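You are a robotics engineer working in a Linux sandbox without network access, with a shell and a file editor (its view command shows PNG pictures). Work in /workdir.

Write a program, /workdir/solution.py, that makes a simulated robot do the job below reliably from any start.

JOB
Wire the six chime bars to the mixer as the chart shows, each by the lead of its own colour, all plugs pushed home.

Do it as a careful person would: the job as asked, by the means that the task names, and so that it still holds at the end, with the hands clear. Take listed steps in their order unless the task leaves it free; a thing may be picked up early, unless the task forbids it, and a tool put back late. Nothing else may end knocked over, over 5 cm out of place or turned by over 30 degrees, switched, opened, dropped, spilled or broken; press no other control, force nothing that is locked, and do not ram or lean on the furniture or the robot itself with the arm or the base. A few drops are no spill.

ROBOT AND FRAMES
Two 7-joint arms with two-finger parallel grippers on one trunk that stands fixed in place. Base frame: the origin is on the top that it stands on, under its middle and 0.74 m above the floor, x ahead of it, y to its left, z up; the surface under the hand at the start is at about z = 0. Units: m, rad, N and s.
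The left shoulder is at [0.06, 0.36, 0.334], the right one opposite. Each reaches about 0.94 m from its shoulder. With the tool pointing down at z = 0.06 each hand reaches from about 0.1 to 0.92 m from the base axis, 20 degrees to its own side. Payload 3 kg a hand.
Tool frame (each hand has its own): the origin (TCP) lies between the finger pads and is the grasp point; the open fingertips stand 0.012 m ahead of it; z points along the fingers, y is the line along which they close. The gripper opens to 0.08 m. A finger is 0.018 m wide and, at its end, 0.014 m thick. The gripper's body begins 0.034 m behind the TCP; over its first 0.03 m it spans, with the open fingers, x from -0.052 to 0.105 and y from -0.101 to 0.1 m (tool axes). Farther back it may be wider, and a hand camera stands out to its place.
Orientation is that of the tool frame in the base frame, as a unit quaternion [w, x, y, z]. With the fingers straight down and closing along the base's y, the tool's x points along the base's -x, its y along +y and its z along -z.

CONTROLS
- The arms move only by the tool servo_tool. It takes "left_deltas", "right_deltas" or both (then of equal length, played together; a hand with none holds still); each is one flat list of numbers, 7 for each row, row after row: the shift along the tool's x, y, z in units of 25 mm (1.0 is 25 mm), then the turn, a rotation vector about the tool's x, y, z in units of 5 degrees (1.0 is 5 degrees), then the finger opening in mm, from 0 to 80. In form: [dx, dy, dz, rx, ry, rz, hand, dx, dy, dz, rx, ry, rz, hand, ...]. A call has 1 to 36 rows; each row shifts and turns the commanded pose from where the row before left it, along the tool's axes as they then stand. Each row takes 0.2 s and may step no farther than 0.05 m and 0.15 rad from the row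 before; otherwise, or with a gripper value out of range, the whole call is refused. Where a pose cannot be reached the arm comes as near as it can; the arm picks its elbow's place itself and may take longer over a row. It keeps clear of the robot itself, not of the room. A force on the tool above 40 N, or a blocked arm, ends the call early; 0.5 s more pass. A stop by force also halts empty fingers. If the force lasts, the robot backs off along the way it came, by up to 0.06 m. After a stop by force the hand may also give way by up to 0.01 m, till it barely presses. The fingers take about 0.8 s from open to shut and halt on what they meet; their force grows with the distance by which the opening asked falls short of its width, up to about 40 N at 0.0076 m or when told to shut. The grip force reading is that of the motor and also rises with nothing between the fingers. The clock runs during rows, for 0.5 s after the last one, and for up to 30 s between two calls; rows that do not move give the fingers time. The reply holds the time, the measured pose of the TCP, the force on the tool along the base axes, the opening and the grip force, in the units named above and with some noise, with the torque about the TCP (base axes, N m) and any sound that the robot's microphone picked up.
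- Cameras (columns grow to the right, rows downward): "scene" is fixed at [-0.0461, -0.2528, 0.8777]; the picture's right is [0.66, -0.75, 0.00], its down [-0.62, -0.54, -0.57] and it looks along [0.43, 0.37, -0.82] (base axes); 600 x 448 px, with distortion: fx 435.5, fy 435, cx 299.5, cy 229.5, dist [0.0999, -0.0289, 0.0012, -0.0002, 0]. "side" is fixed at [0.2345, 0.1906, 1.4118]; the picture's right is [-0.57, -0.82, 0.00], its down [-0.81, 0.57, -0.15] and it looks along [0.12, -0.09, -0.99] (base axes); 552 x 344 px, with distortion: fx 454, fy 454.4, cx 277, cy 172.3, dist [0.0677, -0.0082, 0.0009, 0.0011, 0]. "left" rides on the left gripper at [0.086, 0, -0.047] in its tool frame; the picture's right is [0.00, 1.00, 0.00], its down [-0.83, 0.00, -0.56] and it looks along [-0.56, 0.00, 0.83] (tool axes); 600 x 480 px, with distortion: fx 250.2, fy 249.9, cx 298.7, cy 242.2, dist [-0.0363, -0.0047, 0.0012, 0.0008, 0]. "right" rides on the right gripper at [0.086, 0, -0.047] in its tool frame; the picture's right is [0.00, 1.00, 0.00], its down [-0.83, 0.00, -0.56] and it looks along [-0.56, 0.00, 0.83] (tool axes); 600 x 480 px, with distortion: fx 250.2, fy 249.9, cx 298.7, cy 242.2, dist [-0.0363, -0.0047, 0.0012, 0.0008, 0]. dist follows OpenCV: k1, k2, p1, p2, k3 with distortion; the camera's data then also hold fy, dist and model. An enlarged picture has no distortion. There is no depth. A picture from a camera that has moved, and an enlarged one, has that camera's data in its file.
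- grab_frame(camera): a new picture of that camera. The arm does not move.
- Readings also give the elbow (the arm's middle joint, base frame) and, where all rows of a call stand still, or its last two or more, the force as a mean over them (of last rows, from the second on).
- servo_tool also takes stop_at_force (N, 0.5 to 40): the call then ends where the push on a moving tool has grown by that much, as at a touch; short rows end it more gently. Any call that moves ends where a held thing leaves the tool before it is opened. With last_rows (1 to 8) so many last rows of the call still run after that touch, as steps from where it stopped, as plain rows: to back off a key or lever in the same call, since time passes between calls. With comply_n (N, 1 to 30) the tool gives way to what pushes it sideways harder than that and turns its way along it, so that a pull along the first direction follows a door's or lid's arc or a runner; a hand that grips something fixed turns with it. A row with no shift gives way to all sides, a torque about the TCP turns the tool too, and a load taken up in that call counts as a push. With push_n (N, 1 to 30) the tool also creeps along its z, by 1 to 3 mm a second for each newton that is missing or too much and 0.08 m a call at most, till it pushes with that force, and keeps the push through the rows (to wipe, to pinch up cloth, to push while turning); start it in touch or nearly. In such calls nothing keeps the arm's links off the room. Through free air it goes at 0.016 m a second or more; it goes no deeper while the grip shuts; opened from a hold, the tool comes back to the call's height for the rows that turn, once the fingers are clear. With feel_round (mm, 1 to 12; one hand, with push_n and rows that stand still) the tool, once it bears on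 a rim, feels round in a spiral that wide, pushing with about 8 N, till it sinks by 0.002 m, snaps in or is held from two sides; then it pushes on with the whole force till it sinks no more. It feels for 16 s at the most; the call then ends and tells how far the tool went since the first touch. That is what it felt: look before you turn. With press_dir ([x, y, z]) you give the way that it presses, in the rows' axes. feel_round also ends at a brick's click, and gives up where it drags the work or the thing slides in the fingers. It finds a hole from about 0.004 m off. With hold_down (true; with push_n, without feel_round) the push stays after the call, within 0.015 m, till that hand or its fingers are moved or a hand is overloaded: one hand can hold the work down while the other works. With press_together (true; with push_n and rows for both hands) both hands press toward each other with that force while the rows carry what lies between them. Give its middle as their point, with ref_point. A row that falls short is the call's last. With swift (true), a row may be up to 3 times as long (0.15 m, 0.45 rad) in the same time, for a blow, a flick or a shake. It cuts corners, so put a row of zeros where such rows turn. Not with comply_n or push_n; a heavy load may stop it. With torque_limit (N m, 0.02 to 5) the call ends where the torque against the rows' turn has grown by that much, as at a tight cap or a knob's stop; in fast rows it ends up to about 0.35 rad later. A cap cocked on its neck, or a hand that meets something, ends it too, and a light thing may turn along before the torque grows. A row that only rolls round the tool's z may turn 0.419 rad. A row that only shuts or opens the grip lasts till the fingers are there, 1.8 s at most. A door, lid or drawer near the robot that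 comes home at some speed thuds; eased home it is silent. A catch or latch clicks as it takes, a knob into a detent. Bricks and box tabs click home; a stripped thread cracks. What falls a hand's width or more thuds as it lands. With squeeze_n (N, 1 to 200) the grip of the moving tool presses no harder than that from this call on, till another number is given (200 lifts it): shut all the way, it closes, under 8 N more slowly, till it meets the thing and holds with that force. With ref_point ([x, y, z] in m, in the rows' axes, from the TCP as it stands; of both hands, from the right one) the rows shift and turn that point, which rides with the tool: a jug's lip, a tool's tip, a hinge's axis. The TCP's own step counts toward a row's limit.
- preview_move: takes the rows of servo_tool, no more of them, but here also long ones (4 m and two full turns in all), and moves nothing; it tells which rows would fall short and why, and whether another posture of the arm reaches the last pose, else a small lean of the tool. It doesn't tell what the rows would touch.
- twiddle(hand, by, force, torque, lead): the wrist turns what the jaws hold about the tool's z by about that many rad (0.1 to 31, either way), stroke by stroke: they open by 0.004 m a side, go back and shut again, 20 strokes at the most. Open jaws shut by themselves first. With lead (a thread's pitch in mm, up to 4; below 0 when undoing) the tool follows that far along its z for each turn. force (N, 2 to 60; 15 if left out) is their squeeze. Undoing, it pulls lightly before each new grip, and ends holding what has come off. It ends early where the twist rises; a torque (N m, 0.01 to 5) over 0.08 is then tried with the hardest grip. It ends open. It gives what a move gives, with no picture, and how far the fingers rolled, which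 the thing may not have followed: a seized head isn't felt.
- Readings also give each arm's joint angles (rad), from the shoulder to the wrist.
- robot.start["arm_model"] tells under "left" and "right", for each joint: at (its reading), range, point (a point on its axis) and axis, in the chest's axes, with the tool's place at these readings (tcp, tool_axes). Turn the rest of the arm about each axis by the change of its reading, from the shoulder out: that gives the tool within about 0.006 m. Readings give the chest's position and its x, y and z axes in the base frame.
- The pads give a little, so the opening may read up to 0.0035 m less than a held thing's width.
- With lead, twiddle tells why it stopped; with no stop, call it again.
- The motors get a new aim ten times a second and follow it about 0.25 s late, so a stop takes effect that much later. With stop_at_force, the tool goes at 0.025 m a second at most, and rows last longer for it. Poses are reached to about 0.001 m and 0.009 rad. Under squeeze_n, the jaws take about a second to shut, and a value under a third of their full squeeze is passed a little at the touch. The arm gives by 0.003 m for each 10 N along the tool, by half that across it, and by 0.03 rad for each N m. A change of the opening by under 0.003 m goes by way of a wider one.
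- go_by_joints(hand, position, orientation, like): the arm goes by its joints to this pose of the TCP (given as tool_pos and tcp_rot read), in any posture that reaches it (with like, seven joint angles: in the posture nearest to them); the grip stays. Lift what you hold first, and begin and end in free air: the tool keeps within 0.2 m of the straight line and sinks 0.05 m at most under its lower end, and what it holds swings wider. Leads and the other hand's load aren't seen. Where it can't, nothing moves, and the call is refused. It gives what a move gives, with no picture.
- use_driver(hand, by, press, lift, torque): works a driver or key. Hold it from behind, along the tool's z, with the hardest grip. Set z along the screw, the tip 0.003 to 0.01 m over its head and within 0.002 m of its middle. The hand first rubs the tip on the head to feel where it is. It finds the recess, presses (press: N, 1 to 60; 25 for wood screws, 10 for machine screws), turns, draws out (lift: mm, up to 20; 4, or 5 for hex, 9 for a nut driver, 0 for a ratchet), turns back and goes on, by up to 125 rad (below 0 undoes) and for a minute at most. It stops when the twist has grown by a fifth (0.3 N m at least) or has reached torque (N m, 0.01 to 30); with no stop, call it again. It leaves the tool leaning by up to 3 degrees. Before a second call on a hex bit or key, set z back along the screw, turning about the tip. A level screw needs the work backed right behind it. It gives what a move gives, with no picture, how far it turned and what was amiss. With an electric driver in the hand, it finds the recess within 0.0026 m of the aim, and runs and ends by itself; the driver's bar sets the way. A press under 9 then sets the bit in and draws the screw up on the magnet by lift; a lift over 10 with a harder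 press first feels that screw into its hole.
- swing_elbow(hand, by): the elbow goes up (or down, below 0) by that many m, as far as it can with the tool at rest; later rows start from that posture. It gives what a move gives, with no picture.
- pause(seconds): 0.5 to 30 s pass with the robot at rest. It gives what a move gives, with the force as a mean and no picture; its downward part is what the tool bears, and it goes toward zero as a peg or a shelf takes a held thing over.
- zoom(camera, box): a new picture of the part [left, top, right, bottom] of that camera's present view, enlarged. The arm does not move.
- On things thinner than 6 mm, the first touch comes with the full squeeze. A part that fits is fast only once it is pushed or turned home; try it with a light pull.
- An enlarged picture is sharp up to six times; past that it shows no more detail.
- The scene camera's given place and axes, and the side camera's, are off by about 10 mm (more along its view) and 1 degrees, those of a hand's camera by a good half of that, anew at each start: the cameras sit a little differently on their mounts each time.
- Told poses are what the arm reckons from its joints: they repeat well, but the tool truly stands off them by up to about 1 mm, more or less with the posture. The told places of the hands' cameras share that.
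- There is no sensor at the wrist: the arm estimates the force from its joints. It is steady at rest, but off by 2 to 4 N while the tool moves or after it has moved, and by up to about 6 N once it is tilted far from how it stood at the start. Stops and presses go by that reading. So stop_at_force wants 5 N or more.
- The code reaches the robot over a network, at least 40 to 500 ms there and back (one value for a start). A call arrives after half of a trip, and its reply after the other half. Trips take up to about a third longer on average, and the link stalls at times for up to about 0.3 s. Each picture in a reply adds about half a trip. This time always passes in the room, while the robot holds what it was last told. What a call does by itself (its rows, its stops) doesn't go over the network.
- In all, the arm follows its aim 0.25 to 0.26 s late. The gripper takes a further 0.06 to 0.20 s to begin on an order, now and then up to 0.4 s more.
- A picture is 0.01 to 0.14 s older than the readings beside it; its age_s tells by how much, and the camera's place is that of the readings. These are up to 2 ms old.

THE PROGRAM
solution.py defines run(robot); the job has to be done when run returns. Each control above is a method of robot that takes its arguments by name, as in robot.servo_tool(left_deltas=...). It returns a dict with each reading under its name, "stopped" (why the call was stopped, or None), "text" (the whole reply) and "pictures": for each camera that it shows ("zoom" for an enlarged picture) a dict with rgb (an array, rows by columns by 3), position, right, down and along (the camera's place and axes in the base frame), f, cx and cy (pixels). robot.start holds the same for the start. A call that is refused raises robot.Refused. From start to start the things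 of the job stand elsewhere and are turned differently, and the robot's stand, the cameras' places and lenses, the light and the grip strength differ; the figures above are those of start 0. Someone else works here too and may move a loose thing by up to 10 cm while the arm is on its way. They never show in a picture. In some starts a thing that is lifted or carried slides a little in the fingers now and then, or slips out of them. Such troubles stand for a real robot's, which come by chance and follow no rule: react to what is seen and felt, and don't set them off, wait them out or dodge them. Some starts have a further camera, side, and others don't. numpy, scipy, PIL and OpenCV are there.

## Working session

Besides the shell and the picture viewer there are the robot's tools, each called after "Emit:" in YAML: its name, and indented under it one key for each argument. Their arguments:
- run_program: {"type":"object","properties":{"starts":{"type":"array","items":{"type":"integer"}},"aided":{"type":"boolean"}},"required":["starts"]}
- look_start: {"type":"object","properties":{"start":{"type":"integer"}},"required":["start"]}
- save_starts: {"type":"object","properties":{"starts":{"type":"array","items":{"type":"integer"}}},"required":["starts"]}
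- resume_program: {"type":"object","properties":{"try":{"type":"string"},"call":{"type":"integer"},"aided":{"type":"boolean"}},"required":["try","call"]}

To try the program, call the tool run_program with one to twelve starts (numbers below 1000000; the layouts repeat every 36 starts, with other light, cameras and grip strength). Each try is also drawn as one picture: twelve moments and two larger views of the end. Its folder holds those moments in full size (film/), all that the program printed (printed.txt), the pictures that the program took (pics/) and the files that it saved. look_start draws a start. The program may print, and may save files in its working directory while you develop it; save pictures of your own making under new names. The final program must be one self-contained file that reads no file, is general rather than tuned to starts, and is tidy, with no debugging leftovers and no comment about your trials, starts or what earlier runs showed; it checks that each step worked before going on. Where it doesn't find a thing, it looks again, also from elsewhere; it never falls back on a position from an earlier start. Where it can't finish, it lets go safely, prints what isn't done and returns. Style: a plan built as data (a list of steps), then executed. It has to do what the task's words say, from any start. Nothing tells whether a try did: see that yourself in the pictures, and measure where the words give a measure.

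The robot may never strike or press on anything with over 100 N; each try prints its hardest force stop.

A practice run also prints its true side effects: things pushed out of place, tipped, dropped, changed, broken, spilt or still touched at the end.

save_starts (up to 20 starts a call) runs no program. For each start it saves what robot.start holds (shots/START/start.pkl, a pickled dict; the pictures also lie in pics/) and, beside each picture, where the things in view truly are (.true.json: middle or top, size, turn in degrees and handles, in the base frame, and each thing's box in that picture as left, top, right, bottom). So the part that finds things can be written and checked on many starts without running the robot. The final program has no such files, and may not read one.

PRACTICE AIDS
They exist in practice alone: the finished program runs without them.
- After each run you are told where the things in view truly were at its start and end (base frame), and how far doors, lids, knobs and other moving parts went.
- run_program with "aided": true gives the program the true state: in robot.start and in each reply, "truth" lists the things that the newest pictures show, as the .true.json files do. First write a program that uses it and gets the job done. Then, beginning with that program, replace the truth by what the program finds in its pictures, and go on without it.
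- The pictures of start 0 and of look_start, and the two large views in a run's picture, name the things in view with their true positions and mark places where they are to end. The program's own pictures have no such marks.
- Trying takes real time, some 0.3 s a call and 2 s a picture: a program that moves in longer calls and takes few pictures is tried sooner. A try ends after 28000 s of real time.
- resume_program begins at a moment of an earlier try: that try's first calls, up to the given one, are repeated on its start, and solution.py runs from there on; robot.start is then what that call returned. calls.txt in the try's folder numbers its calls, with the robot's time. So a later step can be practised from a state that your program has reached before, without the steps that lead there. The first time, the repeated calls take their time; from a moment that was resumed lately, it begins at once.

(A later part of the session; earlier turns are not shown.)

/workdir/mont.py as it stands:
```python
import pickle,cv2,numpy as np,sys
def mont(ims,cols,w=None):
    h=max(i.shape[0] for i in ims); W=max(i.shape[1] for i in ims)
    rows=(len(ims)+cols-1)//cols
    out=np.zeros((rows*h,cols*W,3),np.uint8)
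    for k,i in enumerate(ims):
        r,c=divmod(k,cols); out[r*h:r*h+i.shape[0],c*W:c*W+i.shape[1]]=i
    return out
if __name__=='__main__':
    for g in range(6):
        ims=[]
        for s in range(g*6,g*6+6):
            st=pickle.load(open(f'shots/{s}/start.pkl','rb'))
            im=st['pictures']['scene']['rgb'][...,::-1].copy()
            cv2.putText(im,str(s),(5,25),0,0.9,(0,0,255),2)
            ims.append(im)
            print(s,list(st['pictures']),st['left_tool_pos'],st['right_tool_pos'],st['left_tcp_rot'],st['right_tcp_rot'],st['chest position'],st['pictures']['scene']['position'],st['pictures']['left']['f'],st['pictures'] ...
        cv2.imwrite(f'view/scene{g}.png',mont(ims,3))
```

Emit:
run_program:
  starts: [9,11,13,18,7,24]

```text
start 9: the program ran to its end; ended at 755 s after 471 calls; force stops 0; side effects: none; picture: runs/012_start9/film.png
truly, at the start (base frame, m): red pickup lead middle [0.318, 0.03, 0.003]; red jack plug middle [0.32, 0.268, 0.007], turned 177.0 degrees; red jack plug middle [0.316, -0.208, 0.007], turned 174.0 degrees; orange pickup lead middle [0.163, -0.038, 0.003]; orange jack plug middle [0.138, 0.198, 0.007], turned 172.0 degrees; orange jack plug middle [0.188, -0.275, 0.007], turned 11.0 degrees; yellow pickup lead middle [0.424, -0.005, 0.003]; yellow jack plug middle [0.43, 0.233, 0.007], turned 176.0 degrees; yellow jack plug middle [0.418, -0.243, 0.007], turned 172.0 degrees; green pickup lead middle [0.282, -0.012, 0.003]; green jack plug middle [0.282, -0.25, 0.007], turned 11.0 degrees; green jack plug middle [0.282, 0.226, 0.007], turned 5.0 degrees; blue pickup lead middle [0.367, -0.087, 0.003]; blue jack plug middle [0.379, -0.325, 0.007], turned 16.0 degrees; blue jack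 plug middle [0.355, 0.15, 0.007], turned 175.0 degrees; purple pickup lead middle [0.244, -0.024, 0.003]
truly, at the end (base frame, m): red pickup lead middle [0.341, 0.19, 0.017]; red jack plug middle [0.453, 0.32, 0.036], turned -88.0 degrees; red jack plug middle [0.453, 0.053, 0.036], turned -90.0 degrees; orange pickup lead middle [0.341, 0.114, 0.019]; orange jack plug middle [0.453, 0.25, 0.036], turned -87.0 degrees; orange jack plug middle [0.453, -0.018, 0.036], turned -87.0 degrees; yellow pickup lead middle [0.346, 0.086, 0.017]; yellow jack plug middle [0.453, 0.18, 0.036], turned 89.0 degrees; yellow jack plug middle [0.453, 0.087, 0.036], turned -91.0 degrees; green pickup lead middle [0.324, -0.14, 0.016]; green jack plug middle [0.453, -0.18, 0.036], turned -102.0 degrees; green jack plug middle [0.453, -0.087, 0.036], turned -90.0 degrees; blue pickup lead middle [0.344, -0.107, 0.015]; blue jack plug middle [0.453, -0.25, 0.036], turned 91.0 degrees; blue jack plug middle [0.453, 0.018, 0.036], turned 89.0 degrees; purple pickup lead middle [0.34, -0.19, 0.022]
470 All six leads are wired.
470 real time 922, in calls 888

start 11: the program ran to its end; ended at 1060 s after 642 calls; force stops 7, the hardest at 53 N; side effects: none; picture: runs/012_start11/film.png
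truly, at the start (base frame, m): red pickup lead middle [0.316, -0.002, 0.003]; red jack plug middle [0.319, 0.236, 0.007], turned 177.0 degrees; red jack plug middle [0.314, -0.24, 0.007], turned 174.0 degrees; orange pickup lead middle [0.188, 0.013, 0.003]; orange jack plug middle [0.176, 0.251, 0.007], turned 169.0 degrees; orange jack plug middle [0.201, -0.224, 0.007], turned 8.0 degrees; yellow pickup lead middle [0.397, -0.056, 0.003]; yellow jack plug middle [0.393, 0.182, 0.007], turned 178.0 degrees; yellow jack plug middle [0.402, -0.294, 0.007], turned 174.0 degrees; green pickup lead middle [0.282, -0.012, 0.003]; green jack plug middle [0.282, -0.25, 0.007], turned 11.0 degrees; green jack plug middle [0.282, 0.226, 0.007], turned 5.0 degrees; blue pickup lead middle [0.431, 0.044, 0.003]; blue jack plug middle [0.447, -0.193, 0.007], turned 17.0 degrees; blue jack plug middle [0.417, 0.282, 0.007], turned 175.0 degrees; purple pickup lead middle [0.234, -0.008, 0.003]
truly, at the end (base frame, m): red pickup lead middle [0.341, 0.175, 0.01]; red jack plug middle [0.467, 0.289, 0.007], turned -92.0 degrees; red jack plug middle [0.453, 0.053, 0.036], turned -90.0 degrees; orange pickup lead middle [0.339, 0.117, 0.024]; orange jack plug middle [0.453, 0.25, 0.036], turned -90.0 degrees; orange jack plug middle [0.453, -0.018, 0.036], turned -90.0 degrees; yellow pickup lead middle [0.416, 0.212, 0.028]; yellow jack plug middle [0.453, 0.18, 0.036], turned 88.0 degrees; yellow jack plug middle [0.453, 0.088, 0.036], turned -91.0 degrees; green pickup lead middle [0.324, -0.14, 0.016]; green jack plug middle [0.453, -0.18, 0.036], turned 99.0 degrees; green jack plug middle [0.453, -0.087, 0.036], turned -90.0 degrees; blue pickup lead middle [0.341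, -0.115, 0.016]; blue jack plug middle [0.453, -0.25, 0.036], turned 95.0 degrees; blue jack plug middle [0.453, 0.018, 0.036], turned -88.0 degrees; purple pickup lead middle [0.34, -0.19, 0.022]
321 wire the red lead: the red plug isn't home in the red bar
387 wire the red lead: the red plug isn't home in the red bar
398 wire the red lead: there is no way to get at the red lead
408 wire the red lead: there is no way to get at the red lead
414 wire the red lead: there is no way to get at the red lead
424 wire the red lead: there is no way to get at the red lead
434 wire the red lead: there is no way to get at the red lead
444 wire the red lead: there is no way to get at the red lead
642 Not plugged in: the red bar
642 real time 1323, in calls 1270

start 13: the program ran to its end; ended at 1274 s after 884 calls; force stops 8, the hardest at 40 N; side effects: none; picture: runs/012_start13/film.png
truly, at the start (base frame, m): red pickup lead middle [0.354, -0.076, 0.004]; red jack plug middle [0.372, 0.161, 0.007], turned 178.0 degrees; red jack plug middle [0.345, -0.314, 0.007], turned -2.0 degrees; orange pickup lead middle [0.138, 0.003, 0.003]; orange jack plug middle [0.158, 0.24, 0.007], turned 161.0 degrees; orange jack plug middle [0.119, -0.234, 0.007], turned 0.0 degrees; yellow pickup lead middle [0.348, 0.114, 0.003]; yellow jack plug middle [0.303, 0.347, 0.007], turned -174.0 degrees; yellow jack plug middle [0.386, -0.12, 0.007], turned 180.0 degrees; green pickup lead middle [0.254, -0.034, 0.003]; green jack plug middle [0.268, -0.272, 0.007], turned 15.0 degrees; green jack plug middle [0.24, 0.203, 0.007], turned 9.0 degrees; blue pickup lead middle [0.394, -0.055, 0.003]; blue jack plug middle [0.392, -0.293, 0.007], turned 96.0 degrees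; blue jack plug middle [0.396, 0.183, 0.007], turned 154.0 degrees; purple pickup lead middle [0.201, 0.061, 0.003]
truly, at the end (base frame, m): red pickup lead middle [0.291, 0.185, 0.017]; red jack plug middle [0.403, 0.32, 0.036], turned 90.0 degrees; red jack plug middle [0.403, 0.053, 0.036], turned 89.0 degrees; orange pickup lead middle [0.198, 0.273, 0.011]; orange jack plug middle [0.403, 0.25, 0.036], turned -90.0 degrees; orange jack plug middle [0.089, 0.133, 0.007], turned 178.0 degrees; yellow pickup lead middle [0.308, 0.103, 0.022]; yellow jack plug middle [0.403, 0.18, 0.036], turned 90.0 degrees; yellow jack plug middle [0.403, 0.087, 0.036], turned 87.0 degrees; green pickup lead middle [0.274, -0.139, 0.017]; green jack plug middle [0.403, -0.18, 0.036], turned 91.0 degrees; green jack plug middle [0.403, -0.088, 0.036], turned -92.0 degrees; blue pickup lead middle [0.295, -0.116, 0.02]; blue jack plug middle [0.403, -0.25, 0.036], turned 89.0 degrees; blue jack plug middle [0.403, 0.018, 0.036], turned 90.0 degrees; purple pickup lead middle [0.29, -0.19, 0.022]
791 wire the orange lead: the orange lead is still not wired
799 wire the orange lead: the right hand didn't get to [0.12 0.17 0.14]
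845 wire the orange lead: there is no way to get at the orange lead
851 wire the orange lead: there is no way to get at the orange lead
857 wire the orange lead: there is no way to get at the orange lead
863 wire the orange lead: there is no way to get at the orange lead
869 wire the orange lead: there is no way to get at the orange lead
875 wire the orange lead: there is no way to get at the orange lead
878 Not plugged in: input 4
878 real time 1596, in calls 1521

start 18: the program ran to its end; ended at 1116 s after 613 calls; force stops 3, the hardest at 40 N; side effects: none; picture: runs/012_start18/film.png
truly, at the start (base frame, m): red pickup lead middle [0.316, 0.112, 0.003]; red jack plug middle [0.316, 0.35, 0.007], turned 177.0 degrees; red jack plug middle [0.317, -0.126, 0.007], turned 175.0 degrees; orange pickup lead middle [0.2, 0.046, 0.003]; orange jack plug middle [0.206, 0.284, 0.007], turned 164.0 degrees; orange jack plug middle [0.194, -0.192, 0.007], turned 3.0 degrees; yellow pickup lead middle [0.415, 0.001, 0.003]; yellow jack plug middle [0.429, 0.239, 0.007], turned -15.0 degrees; yellow jack plug middle [0.407, -0.237, 0.007], turned 178.0 degrees; green pickup lead middle [0.282, 0.088, 0.003]; green jack plug middle [0.282, -0.15, 0.007], turned 11.0 degrees; green jack plug middle [0.282, 0.326, 0.007], turned 5.0 degrees; blue pickup lead middle [0.433, 0.157, 0.003]; blue jack plug middle [0.449, -0.079, 0.007], turned 1.0 degrees; blue jack plug middle [0.416, 0.393, 0.007], turned 120.0 degrees; purple pickup lead middle [0.248, 0.051, 0.003]
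truly, at the end (base frame, m): red pickup lead middle [0.357, 0.274, 0.025]; red jack plug middle [0.453, 0.42, 0.036], turned 90.0 degrees; red jack plug middle [0.453, 0.152, 0.036], turned 93.0 degrees; orange pickup lead middle [0.343, 0.207, 0.019]; orange jack plug middle [0.453, 0.35, 0.036], turned -93.0 degrees; orange jack plug middle [0.453, 0.082, 0.036], turned 95.0 degrees; yellow pickup lead middle [0.347, 0.191, 0.019]; yellow jack plug middle [0.453, 0.28, 0.036], turned -87.0 degrees; yellow jack plug middle [0.453, 0.187, 0.036], turned -90.0 degrees; green pickup lead middle [0.324, -0.039, 0.016]; green jack plug middle [0.453, -0.08, 0.036], turned 121.0 degrees; green jack plug middle [0.453, 0.013, 0.036], turned -90.0 degrees; blue pickup lead middle [0.344, -0.007, 0.015]; blue jack plug middle [0.453, -0.15, 0.036], turned 91.0 degrees; blue jack plug middle [0.453, 0.118, 0.036], turned -91.0 degrees; purple pickup lead middle [0.34, -0.091, 0.022]
611 All six leads are wired.
611 real time 1291, in calls 1244

start 7: the program crashed; ended at 41 s after 35 calls; force stops 9, the hardest at 55 N; side effects: none; picture: runs/012_start7/film.png
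truly, at the start (base frame, m): red pickup lead middle [0.377, 0.21, 0.003]; red jack plug middle [0.543, 0.38, 0.007], turned 133.0 degrees; red jack plug middle [0.211, 0.039, 0.007], turned 131.0 degrees; orange pickup lead middle [0.324, 0.341, 0.003]; orange jack plug middle [0.493, 0.508, 0.007], turned 120.0 degrees; orange jack plug middle [0.155, 0.173, 0.007], turned -41.0 degrees; yellow pickup lead middle [0.391, 0.097, 0.003]; yellow jack plug middle [0.564, 0.261, 0.007], turned 131.0 degrees; yellow jack plug middle [0.218, -0.066, 0.007], turned 127.0 degrees; green pickup lead middle [0.332, 0.216, 0.003]; green jack plug middle [0.164, 0.048, 0.007], turned -34.0 degrees; green jack plug middle [0.501, 0.385, 0.007], turned -40.0 degrees; blue pickup lead middle [0.321, 0.096, 0.003]; blue jack plug middle [0.155, -0.075, 0.007], turned -31.0 degrees; blue jack plug middle [0.486, 0.268, 0.007], turned 128.0 degrees; purple pickup lead middle [0.273, 0.236, 0.003]
truly, at the end (base frame, m): red pickup lead middle [0.377, 0.21, 0.003]; red jack plug middle [0.543, 0.38, 0.007], turned 133.0 degrees; red jack plug middle [0.211, 0.039, 0.007], turned 131.0 degrees; orange pickup lead middle [0.324, 0.341, 0.003]; orange jack plug middle [0.493, 0.508, 0.007], turned 120.0 degrees; orange jack plug middle [0.155, 0.173, 0.007], turned -41.0 degrees; yellow pickup lead middle [0.391, 0.097, 0.003]; yellow jack plug middle [0.564, 0.261, 0.007], turned 131.0 degrees; yellow jack plug middle [0.218, -0.066, 0.007], turned 127.0 degrees; green pickup lead middle [0.332, 0.216, 0.003]; green jack plug middle [0.164, 0.048, 0.007], turned -34.0 degrees; green jack plug middle [0.501, 0.385, 0.007], turned -40.0 degrees; blue pickup lead middle [0.321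, 0.096, 0.003]; blue jack plug middle [0.155, -0.075, 0.007], turned -31.0 degrees; blue jack plug middle [0.486, 0.268, 0.007], turned 128.0 degrees; purple pickup lead middle [0.273, 0.236, 0.003]
23 calibrate the left camera: the right hand didn't get to [ 0.38 -0.36  0.5 ]
28 calibrate the left camera: the right hand didn't get to [ 0.38 -0.36  0.5 ]
33 calibrate the left camera: the right hand didn't get to [ 0.38 -0.36  0.5 ]
35 real time 34, in calls 32
Traceback (most recent call last):
  File "solution.py", line 1549, in run
    _run(rec)
    ~~~~^^^^^
  File "solution.py", line 1489, in run
    missing = job.open_sockets()
  File "solution.py", line 1398, in open_sockets
    return [socket for colour in colours for socket in self.sockets(colour) if socket not in self.seated]
                                                       ~~~~~~~~~~~~^^^^^^^^
  File "solution.py", line 1394, in sockets
    number = self.inputs[COLOURS[colour]]
             ~~~~~~~~~~~^^^^^^^^^^^^^^^^^
TypeError: 'NoneType' object is not subscriptable

start 24: the program ran to its end; ended at 1214 s after 814 calls; force stops 4, the hardest at 40 N; side effects: none; picture: runs/012_start24/film.png
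truly, at the start (base frame, m): red pickup lead middle [0.319, -0.198, 0.003]; red jack plug middle [0.317, 0.04, 0.007], turned 178.0 degrees; red jack plug middle [0.321, -0.436, 0.007], turned 175.0 degrees; orange pickup lead middle [0.165, -0.147, 0.003]; orange jack plug middle [0.138, 0.09, 0.007], turned 172.0 degrees; orange jack plug middle [0.192, -0.383, 0.007], turned 11.0 degrees; yellow pickup lead middle [0.39, -0.174, 0.003]; yellow jack plug middle [0.387, 0.064, 0.007], turned 178.0 degrees; yellow jack plug middle [0.393, -0.412, 0.007], turned 174.0 degrees; green pickup lead middle [0.249, -0.16, 0.003]; green jack plug middle [0.283, -0.395, 0.007], turned 16.0 degrees; green jack plug middle [0.206, 0.075, 0.007], turned 172.0 degrees; blue pickup lead middle [0.426, -0.284, 0.003]; blue jack plug middle [0.429, -0.522, 0.007], turned 14.0 degrees; blue jack plug middle [0.424, -0.046, 0.007], turned 172.0 degrees; purple pickup lead middle [0.241, -0.317, 0.004]
truly, at the end (base frame, m): red pickup lead middle [0.341, -0.01, 0.019]; red jack plug middle [0.453, 0.12, 0.036], turned -89.0 degrees; red jack plug middle [0.453, -0.148, 0.036], turned -89.0 degrees; orange pickup lead middle [0.34, -0.086, 0.022]; orange jack plug middle [0.453, 0.05, 0.036], turned -89.0 degrees; orange jack plug middle [0.453, -0.218, 0.036], turned -88.0 degrees; yellow pickup lead middle [0.338, -0.098, 0.016]; yellow jack plug middle [0.453, -0.02, 0.036], turned -86.0 degrees; yellow jack plug middle [0.453, -0.113, 0.036], turned -89.0 degrees; green pickup lead middle [0.326, -0.328, 0.018]; green jack plug middle [0.453, -0.38, 0.036], turned -85.0 degrees; green jack plug middle [0.453, -0.287, 0.036], turned -89.0 degrees; blue pickup lead middle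 [0.354, -0.293, 0.018]; blue jack plug middle [0.453, -0.45, 0.036], turned 91.0 degrees; blue jack plug middle [0.453, -0.182, 0.036], turned -87.0 degrees; purple pickup lead middle [0.342, -0.388, 0.017]
806 All six leads are wired.
806 real time 1399, in calls 1329
```

```bash
cd /workdir; ls; wc -l src/*.py; ls runs | tail -20; cat mk.sh; cat lib.py
```

```text
__pycache__
cal1.py
dm.py
exp
lib.py
mk.sh
mont.py
pics
py
rows.pkl
runs
shots
solution.py
src
start0
view
vis.py
  105 src/a_head.py
  105 src/b_view.py
  194 src/c_arm.py
  142 src/d_row.py
   63 src/dev.py
  247 src/e_leads.py
  120 src/f_scene.py
  143 src/g_room.py
  129 src/h_sort.py
  190 src/i_plug.py
  115 src/j_plan.py
 1553 total
008_start22
008_start24
008_start30
008_start6
008_start7
009_start13
009_start15
009_start2
009_start6
010_start0
010_start11
010_start18
010_start9
011_start9
012_start11
012_start13
012_start18
012_start24
012_start7
012_start9
#!/bin/bash
cd /workdir; cat src/[a-z]_*.py "$@" src/dev.py > solution.py; python3 -m py_compile solution.py && date
import pickle, json, glob, os, numpy as np, cv2
from mont import mont
exec(''.join(open(f'/workdir/src/{n}').read() for n in sorted(os.listdir('/workdir/src')) if n[1]=='_' and n.endswith('.py')))
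def start(s): return pickle.load(open(f'/workdir/shots/{s}/start.pkl','rb'))
def picture(path):
    d=json.load(open(path.replace('.png','.json'))); d['rgb']=cv2.imread(path)[...,::-1].copy(); return d
def save(name,rgb): cv2.imwrite(f'/workdir/view/{name}.png',np.ascontiguousarray(rgb[...,::-1]))
def loadcal(run):
    x,y,yaw,mount,gain,vs=pickle.load(open(f'/workdir/runs/{run}/cal.pkl','rb')); views=[]
    for d in vs:
        v=View.__new__(View); v.__dict__.update(d); v.remount(mount[v.hand]); views.append(v)
    return Row(x,y,yaw),mount,gain,views
pal=np.array([[255,0,0],[255,128,0],[255,255,0],[0,200,0],[0,80,255],[190,0,255],[0,0,0]],np.uint8)
def draw_table(t,extra=()):
    im=(np.clip(t.bright,0,1)*200).astype(np.uint8)[...,None].repeat(3,2); m=t.labels>=0; im[m]=pal[t.labels][m]
    im=np.ascontiguousarray(im)
    for p in t.plugs:
        j,i=t.cells(p.point(np.array([-0.0175,0.0475]))); cv2.arrowedLine(im,(int(i[0]),int(j[0])),(int(i[1]),int(j[1])),(255,255,255),1,tipLength=0.15)
    for a,b in extra:
        j,i=t.cells(np.array([a,b])); cv2.arrowedLine(im,(int(i[0]),int(j[0])),(int(i[1]),int(j[1])),(0,255,255),2,tipLength=0.1)
    return im[::-1,::-1].copy()
def truth_plugs(s):
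    out={}
    for f in glob.glob(f'/workdir/shots/{s%36}/pics/*.true.json'):
        for t in json.load(open(f))['things']:
            if 'plug' in t['name']: out[tuple(t['centre'])]=COLOURS.index(t['name'].split()[0])
    return out
def loaddbg(path):
    p,vs,pose=pickle.load(open(path,'rb')); views=[]
    for d in vs:
        v=View.__new__(View); v.__dict__.update(d); views.append(v)
    return Plug(**p),views,pose
```

```bash
cd /workdir; cat src/a_head.py src/b_view.py src/c_arm.py
```

```text
"""Wire six chime bars to the mixer as the chart shows, each by the lead of its own colour.

The hand cameras find the row of bars, calibrate themselves on the mixer and read the chart.
Leads that lie too near the row for the hand are raked out; then each plug is picked up,
measured in the fingers, pushed into its socket and checked.
"""
from dataclasses import dataclass, replace
from itertools import islice

import cv2
import numpy as np
from scipy import ndimage
from scipy.optimize import least_squares, linear_sum_assignment
from scipy.spatial.transform import Rotation

HANDS = ("left", "right")
OTHER, SIDE = {"left": "right", "right": "left"}, {"left": 1, "right": -1}
COLOURS = ("red", "orange", "yellow", "green", "blue", "purple")
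HUES = np.array([9.0, 27.0, 50.0, 115.0, 223.0, 272.0])
SATURATIONS = np.array([0.48, 0.56, 0.52, 0.30, 0.28, 0.23])
UP = np.array([0.0, 0.0, 1.0])

# The row, in its own frame: u into the sockets, v to the left, z up from the table.
SOCKET_Z, SOCKET_RING = 0.035, 0.0042
INPUT_V = (2.5 - np.arange(6)) * 0.035
BAR_V = np.array([0.32, 0.25, 0.18, -0.18, -0.25, -0.32])
BAR_HALF, MIXER_HALF, ROW_HALF = 0.023, 0.1175, 0.343
ROW_TOP, ROW_DEPTH, MIXER_DEPTH = 0.064, 0.18, 0.097
LAMP_U, LAMP_RADIUS = 0.0508, 0.0037

# A lead.
BARREL_LENGTH, BARREL_RADIUS = 0.035, 0.007
PIN_LENGTH, RELIEF_LENGTH, RELIEF_RADIUS = 0.030, 0.009, 0.0044
CABLE_LENGTH, CABLE_RADIUS = 0.41, 0.0023
STAND_OFF = PIN_LENGTH + 0.025

# The hand, in its tool frame.
CAMERA_AT = np.array([0.086, 0.0, -0.0465])
CAMERA_AXES = np.array([[0.0, 1.0, 0.0], [-0.827, 0.0, -0.562], [-0.562, 0.0, 0.827]])
FINGERTIP, FINGER_HALF_WIDTH, FINGER_THICK = 0.012, 0.009, 0.014
WRIST_LENGTH = 0.21


class Setback(Exception):
    """A step did not work out."""


# ---------------------------------------------------------------- geometry

def unit(v):
    return np.asarray(v, float) / np.linalg.norm(v)


def wrap(angle):
    return (angle + np.pi) % (2 * np.pi) - np.pi


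def heading(yaw):
    return np.array([np.cos(yaw), np.sin(yaw), 0.0])


def turn(vector):
    return Rotation.from_rotvec(vector).as_matrix()


def attitude(yaw, pitch=0.0):
    """Tool axes with the fingers down, the camera looking along yaw, the fingertips swung ahead by pitch."""
    return turn([0, 0, yaw]) @ turn([0, -pitch, 0]) @ np.diag([-1.0, 1.0, -1.0])


def yaw_of(axes):
    return np.arctan2(-axes[1, 0], -axes[0, 0])


def raised(pose, height):
    return np.r_[pose[0][:2], height], pose[1]


def shifted(pose, shift):
    return pose[0] + shift, pose[1]


def plane_points(origin, right, down, columns, rows, step):
    a = np.arange(columns[0], columns[1] + step / 2, step)
    b = np.arange(rows[0], rows[1] + step / 2, step)
    return np.asarray(origin) + a[None, :, None] * np.asarray(right) + b[:, None, None] * np.asarray(down)


@dataclass
class Row:
    """Where the row stands: the middle of the mixer's front, and the way the sockets lead."""
    x: float
    y: float
    yaw: float

    @property
    def axes(self):
        return turn([0, 0, self.yaw])

    def to_base(self, u, v, z):
        return np.stack(np.broadcast_arrays(u, v, z), -1) @ self.axes.T + [self.x, self.y, 0]

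    def to_row(self, points):
        return (np.asarray(points) - [self.x, self.y, 0]) @ self.axes


# ---------------------------------------------------------------- pictures

class View:
    """A picture with its camera; mount is the camera's offset (shift, turn) from its told place."""

    def __init__(self, picture, hand, mount):
        self.rgb, self.hand = picture["rgb"], hand
        self.told_at = np.array(picture["position"], float)
        left, _, right = np.linalg.svd(np.array([picture[k] for k in ("right", "down", "along")], float))
        self.told_axes = left @ right
        self.focal = np.array([picture["f"], picture.get("fy", picture["f"])], float)
        self.centre = np.array([picture["cx"], picture["cy"]], float)
        self.dist = np.array(picture.get("dist", np.zeros(5)), float)
        self.remount(mount)

    def remount(self, mount):
        self.at = self.told_at + mount[:3] @ self.told_axes
        self.axes = turn(mount[3:]).T @ self.told_axes

    def project(self, points):
        local = (np.asarray(points) - self.at) @ self.axes.T
        depth = np.maximum(local[..., 2], 1e-3)
        x, y = local[..., 0] / depth, local[..., 1] / depth
        k1, k2, p1, p2, k3 = self.dist
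        r = np.minimum(x * x + y * y, 4.0)
        gain = 1 + r * (k1 + r * (k2 + r * k3))
        bent = [x * gain + 2 * p1 * x * y + p2 * (r + 2 * x * x), y * gain + p1 * (r + 2 * y * y) + 2 * p2 * x * y]
        return np.stack(bent, -1) * self.focal + self.centre

    def rays(self, pixels):
        flat = (np.asarray(pixels, float).reshape(-1, 1, 2) - self.centre) / self.focal
        flat = cv2.undistortPoints(flat, np.eye(3), self.dist).reshape(-1, 2)
        return np.c_[flat, np.ones(len(flat))] @ self.axes

    def on_plane(self, pixels, point, normal):
        rays = self.rays(pixels)
        return self.at + rays * (np.dot(point - self.at, normal) / (rays @ normal))[:, None]

    def shows(self, points, margin=2):
        pixels = self.project(points)
        return np.all((pixels >= margin) & (pixels < np.array(self.rgb.shape[1::-1]) - 1 - margin), axis=-1)

    def sample(self, points, image=None, how=cv2.INTER_LINEAR):
        """The picture (or a map of its size) at a grid of points of the room."""
        pixels = np.clip(self.project(points), -9, 9999).astype(np.float32)
        return cv2.remap(self.rgb if image is None else image, pixels[..., 0], pixels[..., 1], how)


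def white_gain(pixels):
    """Channel gains that give the plain table in these pixels a standard pale tint."""
    pixels = pixels.reshape(-1, 3).astype(np.float32)
    top = pixels.max(1)
    plain = pixels[(pixels.min(1) > 0.55 * top) & (top > 0.6 * np.median(top)) & (top < 250)]
    table = np.median(plain if len(plain) > 100 else pixels, axis=0) + 1
    return (np.array([0.72, 0.70, 0.61]) / table).astype(np.float32)


def paint_labels(rgb, gain):
    """For each pixel the index of the lead colour that it shows, or -1."""
    hsv = cv2.cvtColor(cv2.GaussianBlur(rgb.astype(np.float32) * gain, (0, 0), 0.6), cv2.COLOR_RGB2HSV)
    hue, saturation, value = hsv[..., 0], hsv[..., 1], hsv[..., 2]
    off = np.abs((hue[..., None] - HUES.astype(np.float32) + 180) % 360 - 180)
    label = off.argmin(-1)
    vivid = (saturation > SATURATIONS[label]) & (saturation * value > 0.09) & (off.min(-1) < 30)
    return np.where(vivid, label, -1).astype(np.int8)


def best_peak(scores):
    """Sub-pixel (column, row) and height of the highest inner peak of a map."""
    inner = scores[1:-1, 1:-1]
    j, i = np.add(np.unravel_index(inner.argmax(), inner.shape), 1)

    def vertex(a, b, c):
        return float(np.clip(0.5 * (a - c) / min(a - 2 * b + c, -1e-9), -1, 1))

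    return np.array([i + vertex(*scores[j, i - 1:i + 2]), j + vertex(*scores[j - 1:j + 2, i])]), scores[j, i]


def mark_scores(view, points, step, kind):
    """How well a round mark fits at each point of a grid: a mixer lamp, or a socket's bright ring."""
    image = view.sample(points).astype(np.float32)
    n = int(round(0.006 / step))
    radius = np.hypot(*np.mgrid[-n:n + 1, -n:n + 1]) * step
    if kind == "lamp":
        signal = image[..., 1] - (image[..., 0] + image[..., 2]) / 2
        pattern = 1 / (1 + np.exp((radius - LAMP_RADIUS) / 0.0004))
    elif kind == "ring":
        signal = image.mean(2)
        pattern = np.exp(-((radius - SOCKET_RING) / 0.0006) ** 2)
    else:
        signal = image.max(2) - image.min(2)
        pattern = 1 / (1 + np.exp((SOCKET_RING + 0.0003 - radius) / 0.0004))
    scores = cv2.matchTemplate(signal, pattern.astype(np.float32), cv2.TM_CCOEFF_NORMED)
    return np.pad(np.nan_to_num(scores), n)


def find_mark(view, near, right, down, kind, reach):
    """The point of a plane, within reach of near, at which the view shows that mark; or None."""
    step, half = 0.00025, reach + 0.0065
    points = plane_points(near, right, down, (-half, half), (-half, half), step)
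    (i, j), score = best_peak(mark_scores(view, points, step, kind))
    found = points[0, 0] + step * (i * right + j * down)
    return found if score > 0.55 and view.shows(found, 8) else None


# ---------------------------------------------------------------- arms

class Chain:
    """Kinematics of one arm."""

    def __init__(self, model, chest_at, chest_axes):
        frame = np.array(chest_axes, float).T
        self.rest = np.array(model["at"], float)
        self.low, self.high = np.array(model["range"], float).T
        self.points = np.array(model["point"]) @ frame.T + chest_at
        self.spins = np.array([unit(a) for a in model["axis"]]) @ frame.T
        self.tcp = frame @ model["tcp"] + chest_at
        self.tool = frame @ np.array(model["tool_axes"], float).T

    def forward(self, joints):
        """Tool position and axes, and a point and the direction of each joint's axis."""
        steps = Rotation.from_rotvec(self.spins * (joints - self.rest)[:, None]).as_matrix()
        axes, shift, points, spins = np.eye(3), np.zeros(3), [], []
        for point, spin, step in zip(self.points, self.spins, steps):
            points.append(axes @ point + shift)
            spins.append(axes @ spin)
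            shift = shift + axes @ (point - step @ point)
            axes = axes @ step
        return axes @ self.tcp + shift, axes @ self.tool, np.array(points), np.array(spins)

    def solve(self, position, axes, margin=0.05):
        """Joint angles with the elbow up that reach a pose clear of their limits; or None."""
        offset = position - self.points[0]
        azimuth = np.arctan2(offset[1], offset[0])
        sign = np.sign(self.spins[0, 2])
        twist = sign * (azimuth - yaw_of(axes))
        middle = (self.low[6] + self.high[6]) / 2
        liked = np.array([sign * azimuth, 0.0, 0.0, 2.2, 0.0, 1.0, middle + wrap(twist - middle)])
        low, high = self.low + margin, self.high - margin
        joints = np.clip(liked, low, high)
        for count in range(60):
            at, now, points, spins = self.forward(joints)
            error = np.r_[position - at, 0.3 * Rotation.from_matrix(axes @ now.T).as_rotvec()]
            if np.abs(error).max() < 3e-4:
                return joints if abs(joints[2]) < 1.3 and abs(joints[4]) < 2.0 else None
            jacobian = np.r_[np.cross(spins, at - points).T, 0.3 * spins.T]
            weight = np.array([1.0, 1.0, 0.3, 1.0, 1.0, 1.0, 1.0])
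            for _ in range(2):
                step = weight * (jacobian.T @ np.linalg.solve(jacobian * weight @ jacobian.T + 1e-4 * np.eye(6), error))
                weight = np.where(((joints <= low) & (step < 0)) | ((joints >= high) & (step > 0)), 0.0, weight)
            joints = np.clip(joints + step * min(1.0, 0.4 / (np.abs(step).max() + 1e-12)), low, high)
        return None

    def bearing(self, pose):
        """The wrist's distance and direction from the shoulder, and the tool's yaw against that direction."""
        x, y, _ = pose[0] - WRIST_LENGTH * pose[1][:, 2] - self.points[0]
        azimuth = np.arctan2(y, x)
        middle = -0.45 * np.sign(self.spins[0, 2]) * (self.low[6] + self.high[6]) / 2
        return np.hypot(x, y), azimuth, middle + wrap(yaw_of(pose[1]) - azimuth - middle)

    def eased(self, pose):
        """The nearest pose that needs no swing of the elbow."""
        radius, azimuth, twist = self.bearing(pose)
        limits = np.sort(-np.sign(self.spins[0, 2]) * np.array([self.low[6] + 0.25, self.high[6] - 0.25]))
        outward = max(0.0, 0.31 - radius) if pose[0][2] < 0.3 else 0.0
        return pose[0] + outward * heading(azimuth), turn((np.clip(twist, *limits) - twist) * UP) @ pose[1]


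class Rig:
    """The robot: its moves and its hand cameras."""

    def __init__(self, robot):
        self.robot, self.reading = robot, robot.start
        start = robot.start
        self.chain = {h: Chain(start["arm_model"][h], np.array(start["chest position"]), start["chest axes"])
                      for h in HANDS}
        self.lens = {h: start["pictures"][h] for h in HANDS}
        self.aim = {h: self.pose(h) for h in HANDS}
        self.opening = {h: min(80.0, 1000 * start[h + "_grip_width"]) for h in HANDS}
        self.mount = {h: np.zeros(6) for h in HANDS}
        self.gain = {h: white_gain(start["pictures"][h]["rgb"]) for h in HANDS}

    def pose(self, hand):
        w, x, y, z = self.reading[hand + "_tcp_rot"]
        return np.array(self.reading[hand + "_tool_pos"], float), Rotation.from_quat([x, y, z, w]).as_matrix()

    def joints(self, hand):
        return np.array(self.reading[hand + "_joint angles"], float)

    def width(self, hand):
        return self.reading[hand + "_grip_width"]

    def force(self, hand):
        return np.array(self.reading[hand + "_wrist_force"], float)

    def rows(self, hand, way, stride, swing):
        at, axes = self.aim[hand]
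        rows = []
        for goal, goal_axes in way:
            spin = Rotation.from_matrix(axes.T @ goal_axes).as_rotvec()
            count = max(1, int(np.ceil(max(np.linalg.norm(goal - at) / stride, np.linalg.norm(spin) / swing))))
            for _ in range(count):
                rows.append([*(axes.T @ (goal - at) / count / 0.025), *(np.degrees(spin / count) / 5), self.opening[hand]])
                axes = axes @ turn(spin / count)
            at = goal
        return rows

    def play(self, hand, rows, **options):
        for first in range(0, len(rows), 36):
            flat = [float(value) for row in rows[first:first + 36] for value in row]
            try:
                self.reading = self.robot.servo_tool(**{hand + "_deltas": flat}, **options)
            except self.robot.Refused as refusal:
                raise Setback(f"a move of the {hand} hand was refused: {refusal}")
            if self.reading["stopped"]:
                self.aim[hand] = self.pose(hand)
                return False
        return True

    def move(self, hand, *way, stride=0.04, swing=0.13, opening=None, rest=0, **options):
        """Straight lines through the poses of way; tells whether the hand got to the last."""
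        if opening is not None:
            self.opening[hand] = opening
        still = [[0] * 6 + [self.opening[hand]]] * rest
        if not self.play(hand, self.rows(hand, way, stride, swing) + still, **options):
            return False
        if way:
            self.aim[hand] = way[-1]
        (at, axes), (goal, goal_axes) = self.pose(hand), self.aim[hand]
        if np.linalg.norm(at - goal) > 0.008 or Rotation.from_matrix(axes.T @ goal_axes).magnitude() > 0.06:
            self.aim[hand] = at, axes
            return False
        return True

    def grip(self, hand, opening):
        self.move(hand, opening=opening, rest=1)

    def arc(self, hand, goal):
        """Poses that lead past the shoulder to a goal, with the wrist turning the way that its joint allows."""
        chain, (at, axes) = self.chain[hand], self.aim[hand]
        start, end = np.array(chain.bearing((at, axes))), np.array(chain.bearing(goal))
        swing = end[1:].sum() - start[1:].sum()
        tilt = Rotation.from_matrix((turn(swing * UP) @ axes).T @ goal[1]).as_rotvec()
        way = []
        for t in np.linspace(0, 1, 2 + int(max(np.linalg.norm(goal[0] - at) / 0.07, abs(swing) / 0.3)))[1:-1]:
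            pose = at + t * (goal[0] - at), turn(t * swing * UP) @ axes @ turn(t * tilt)
            radius, azimuth, _ = chain.bearing(pose)
            least, _, twist = start + t * (end - start)
            way.append((pose[0] + max(0.0, min(least, 0.3) - radius) * heading(azimuth),
                        turn((azimuth + twist - yaw_of(pose[1])) * UP) @ pose[1]))
        return way + [goal]

    def swing_to(self, hand, position, axes):
        """Go to a pose through free air by the joints, in a posture with the elbow up."""
        joints = self.chain[hand].solve(position, axes)
        if joints is None:
            return False
        x, y, z, w = Rotation.from_matrix(axes).as_quat()
        try:
            self.reading = self.robot.go_by_joints(hand=hand, position=position.tolist(),
                                                   orientation=[float(k) for k in (w, x, y, z)], like=joints.tolist())
        except self.robot.Refused:
            return False
        arrived = not self.reading["stopped"] and np.linalg.norm(self.pose(hand)[0] - position) < 0.008
        self.aim[hand] = (position, axes) if arrived else self.pose(hand)
        return arrived

    def settle(self, seconds=0.5):
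        self.reading = self.robot.pause(seconds=seconds)

    def look(self, hand):
        return View(self.robot.grab_frame(camera=hand)["pictures"][hand], hand, self.mount[hand])

    def camera(self, hand, pose=None):
        """What the hand's camera would see from a pose, without taking a picture."""
        at, axes = pose or self.pose(hand)
        right, down, along = CAMERA_AXES @ axes.T
        told = dict(self.lens[hand], position=at + axes @ CAMERA_AT, right=right, down=down, along=along)
        return View(told, hand, self.mount[hand])

    def zoom(self, hand, points, margin=8):
        """An enlarged picture of the part of the hand's view that holds these points."""
        camera = self.camera(hand)
        size = np.array(camera.rgb.shape[1::-1])
        pixels = camera.project(np.reshape(points, (-1, 3)))
        low, high = np.clip(pixels.min(0) - margin, 0, size), np.clip(pixels.max(0) + margin, 0, size)
        half = size / 2 * np.clip(((high - low) / size).max(), 1 / 6, 0.98)
        middle = np.clip((low + high) / 2, half, size - half)
        box = [int(round(k)) for k in (*(middle - half), *(middle + half))]
        return View(self.robot.zoom(camera=hand, box=box)["pictures"]["zoom"], hand, self.mount[hand])


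def view_pose(target, distance, yaw, elevation, above=8.0):
    """Tool pose whose camera looks down at target by elevation degrees, and shows it clear of the fingers."""
    axes = attitude(yaw, np.radians(56 - elevation + above))
    sight = np.cos(np.radians(elevation)) * heading(yaw) - np.sin(np.radians(elevation)) * UP
    return target - distance * sight - axes @ CAMERA_AT, axes
```

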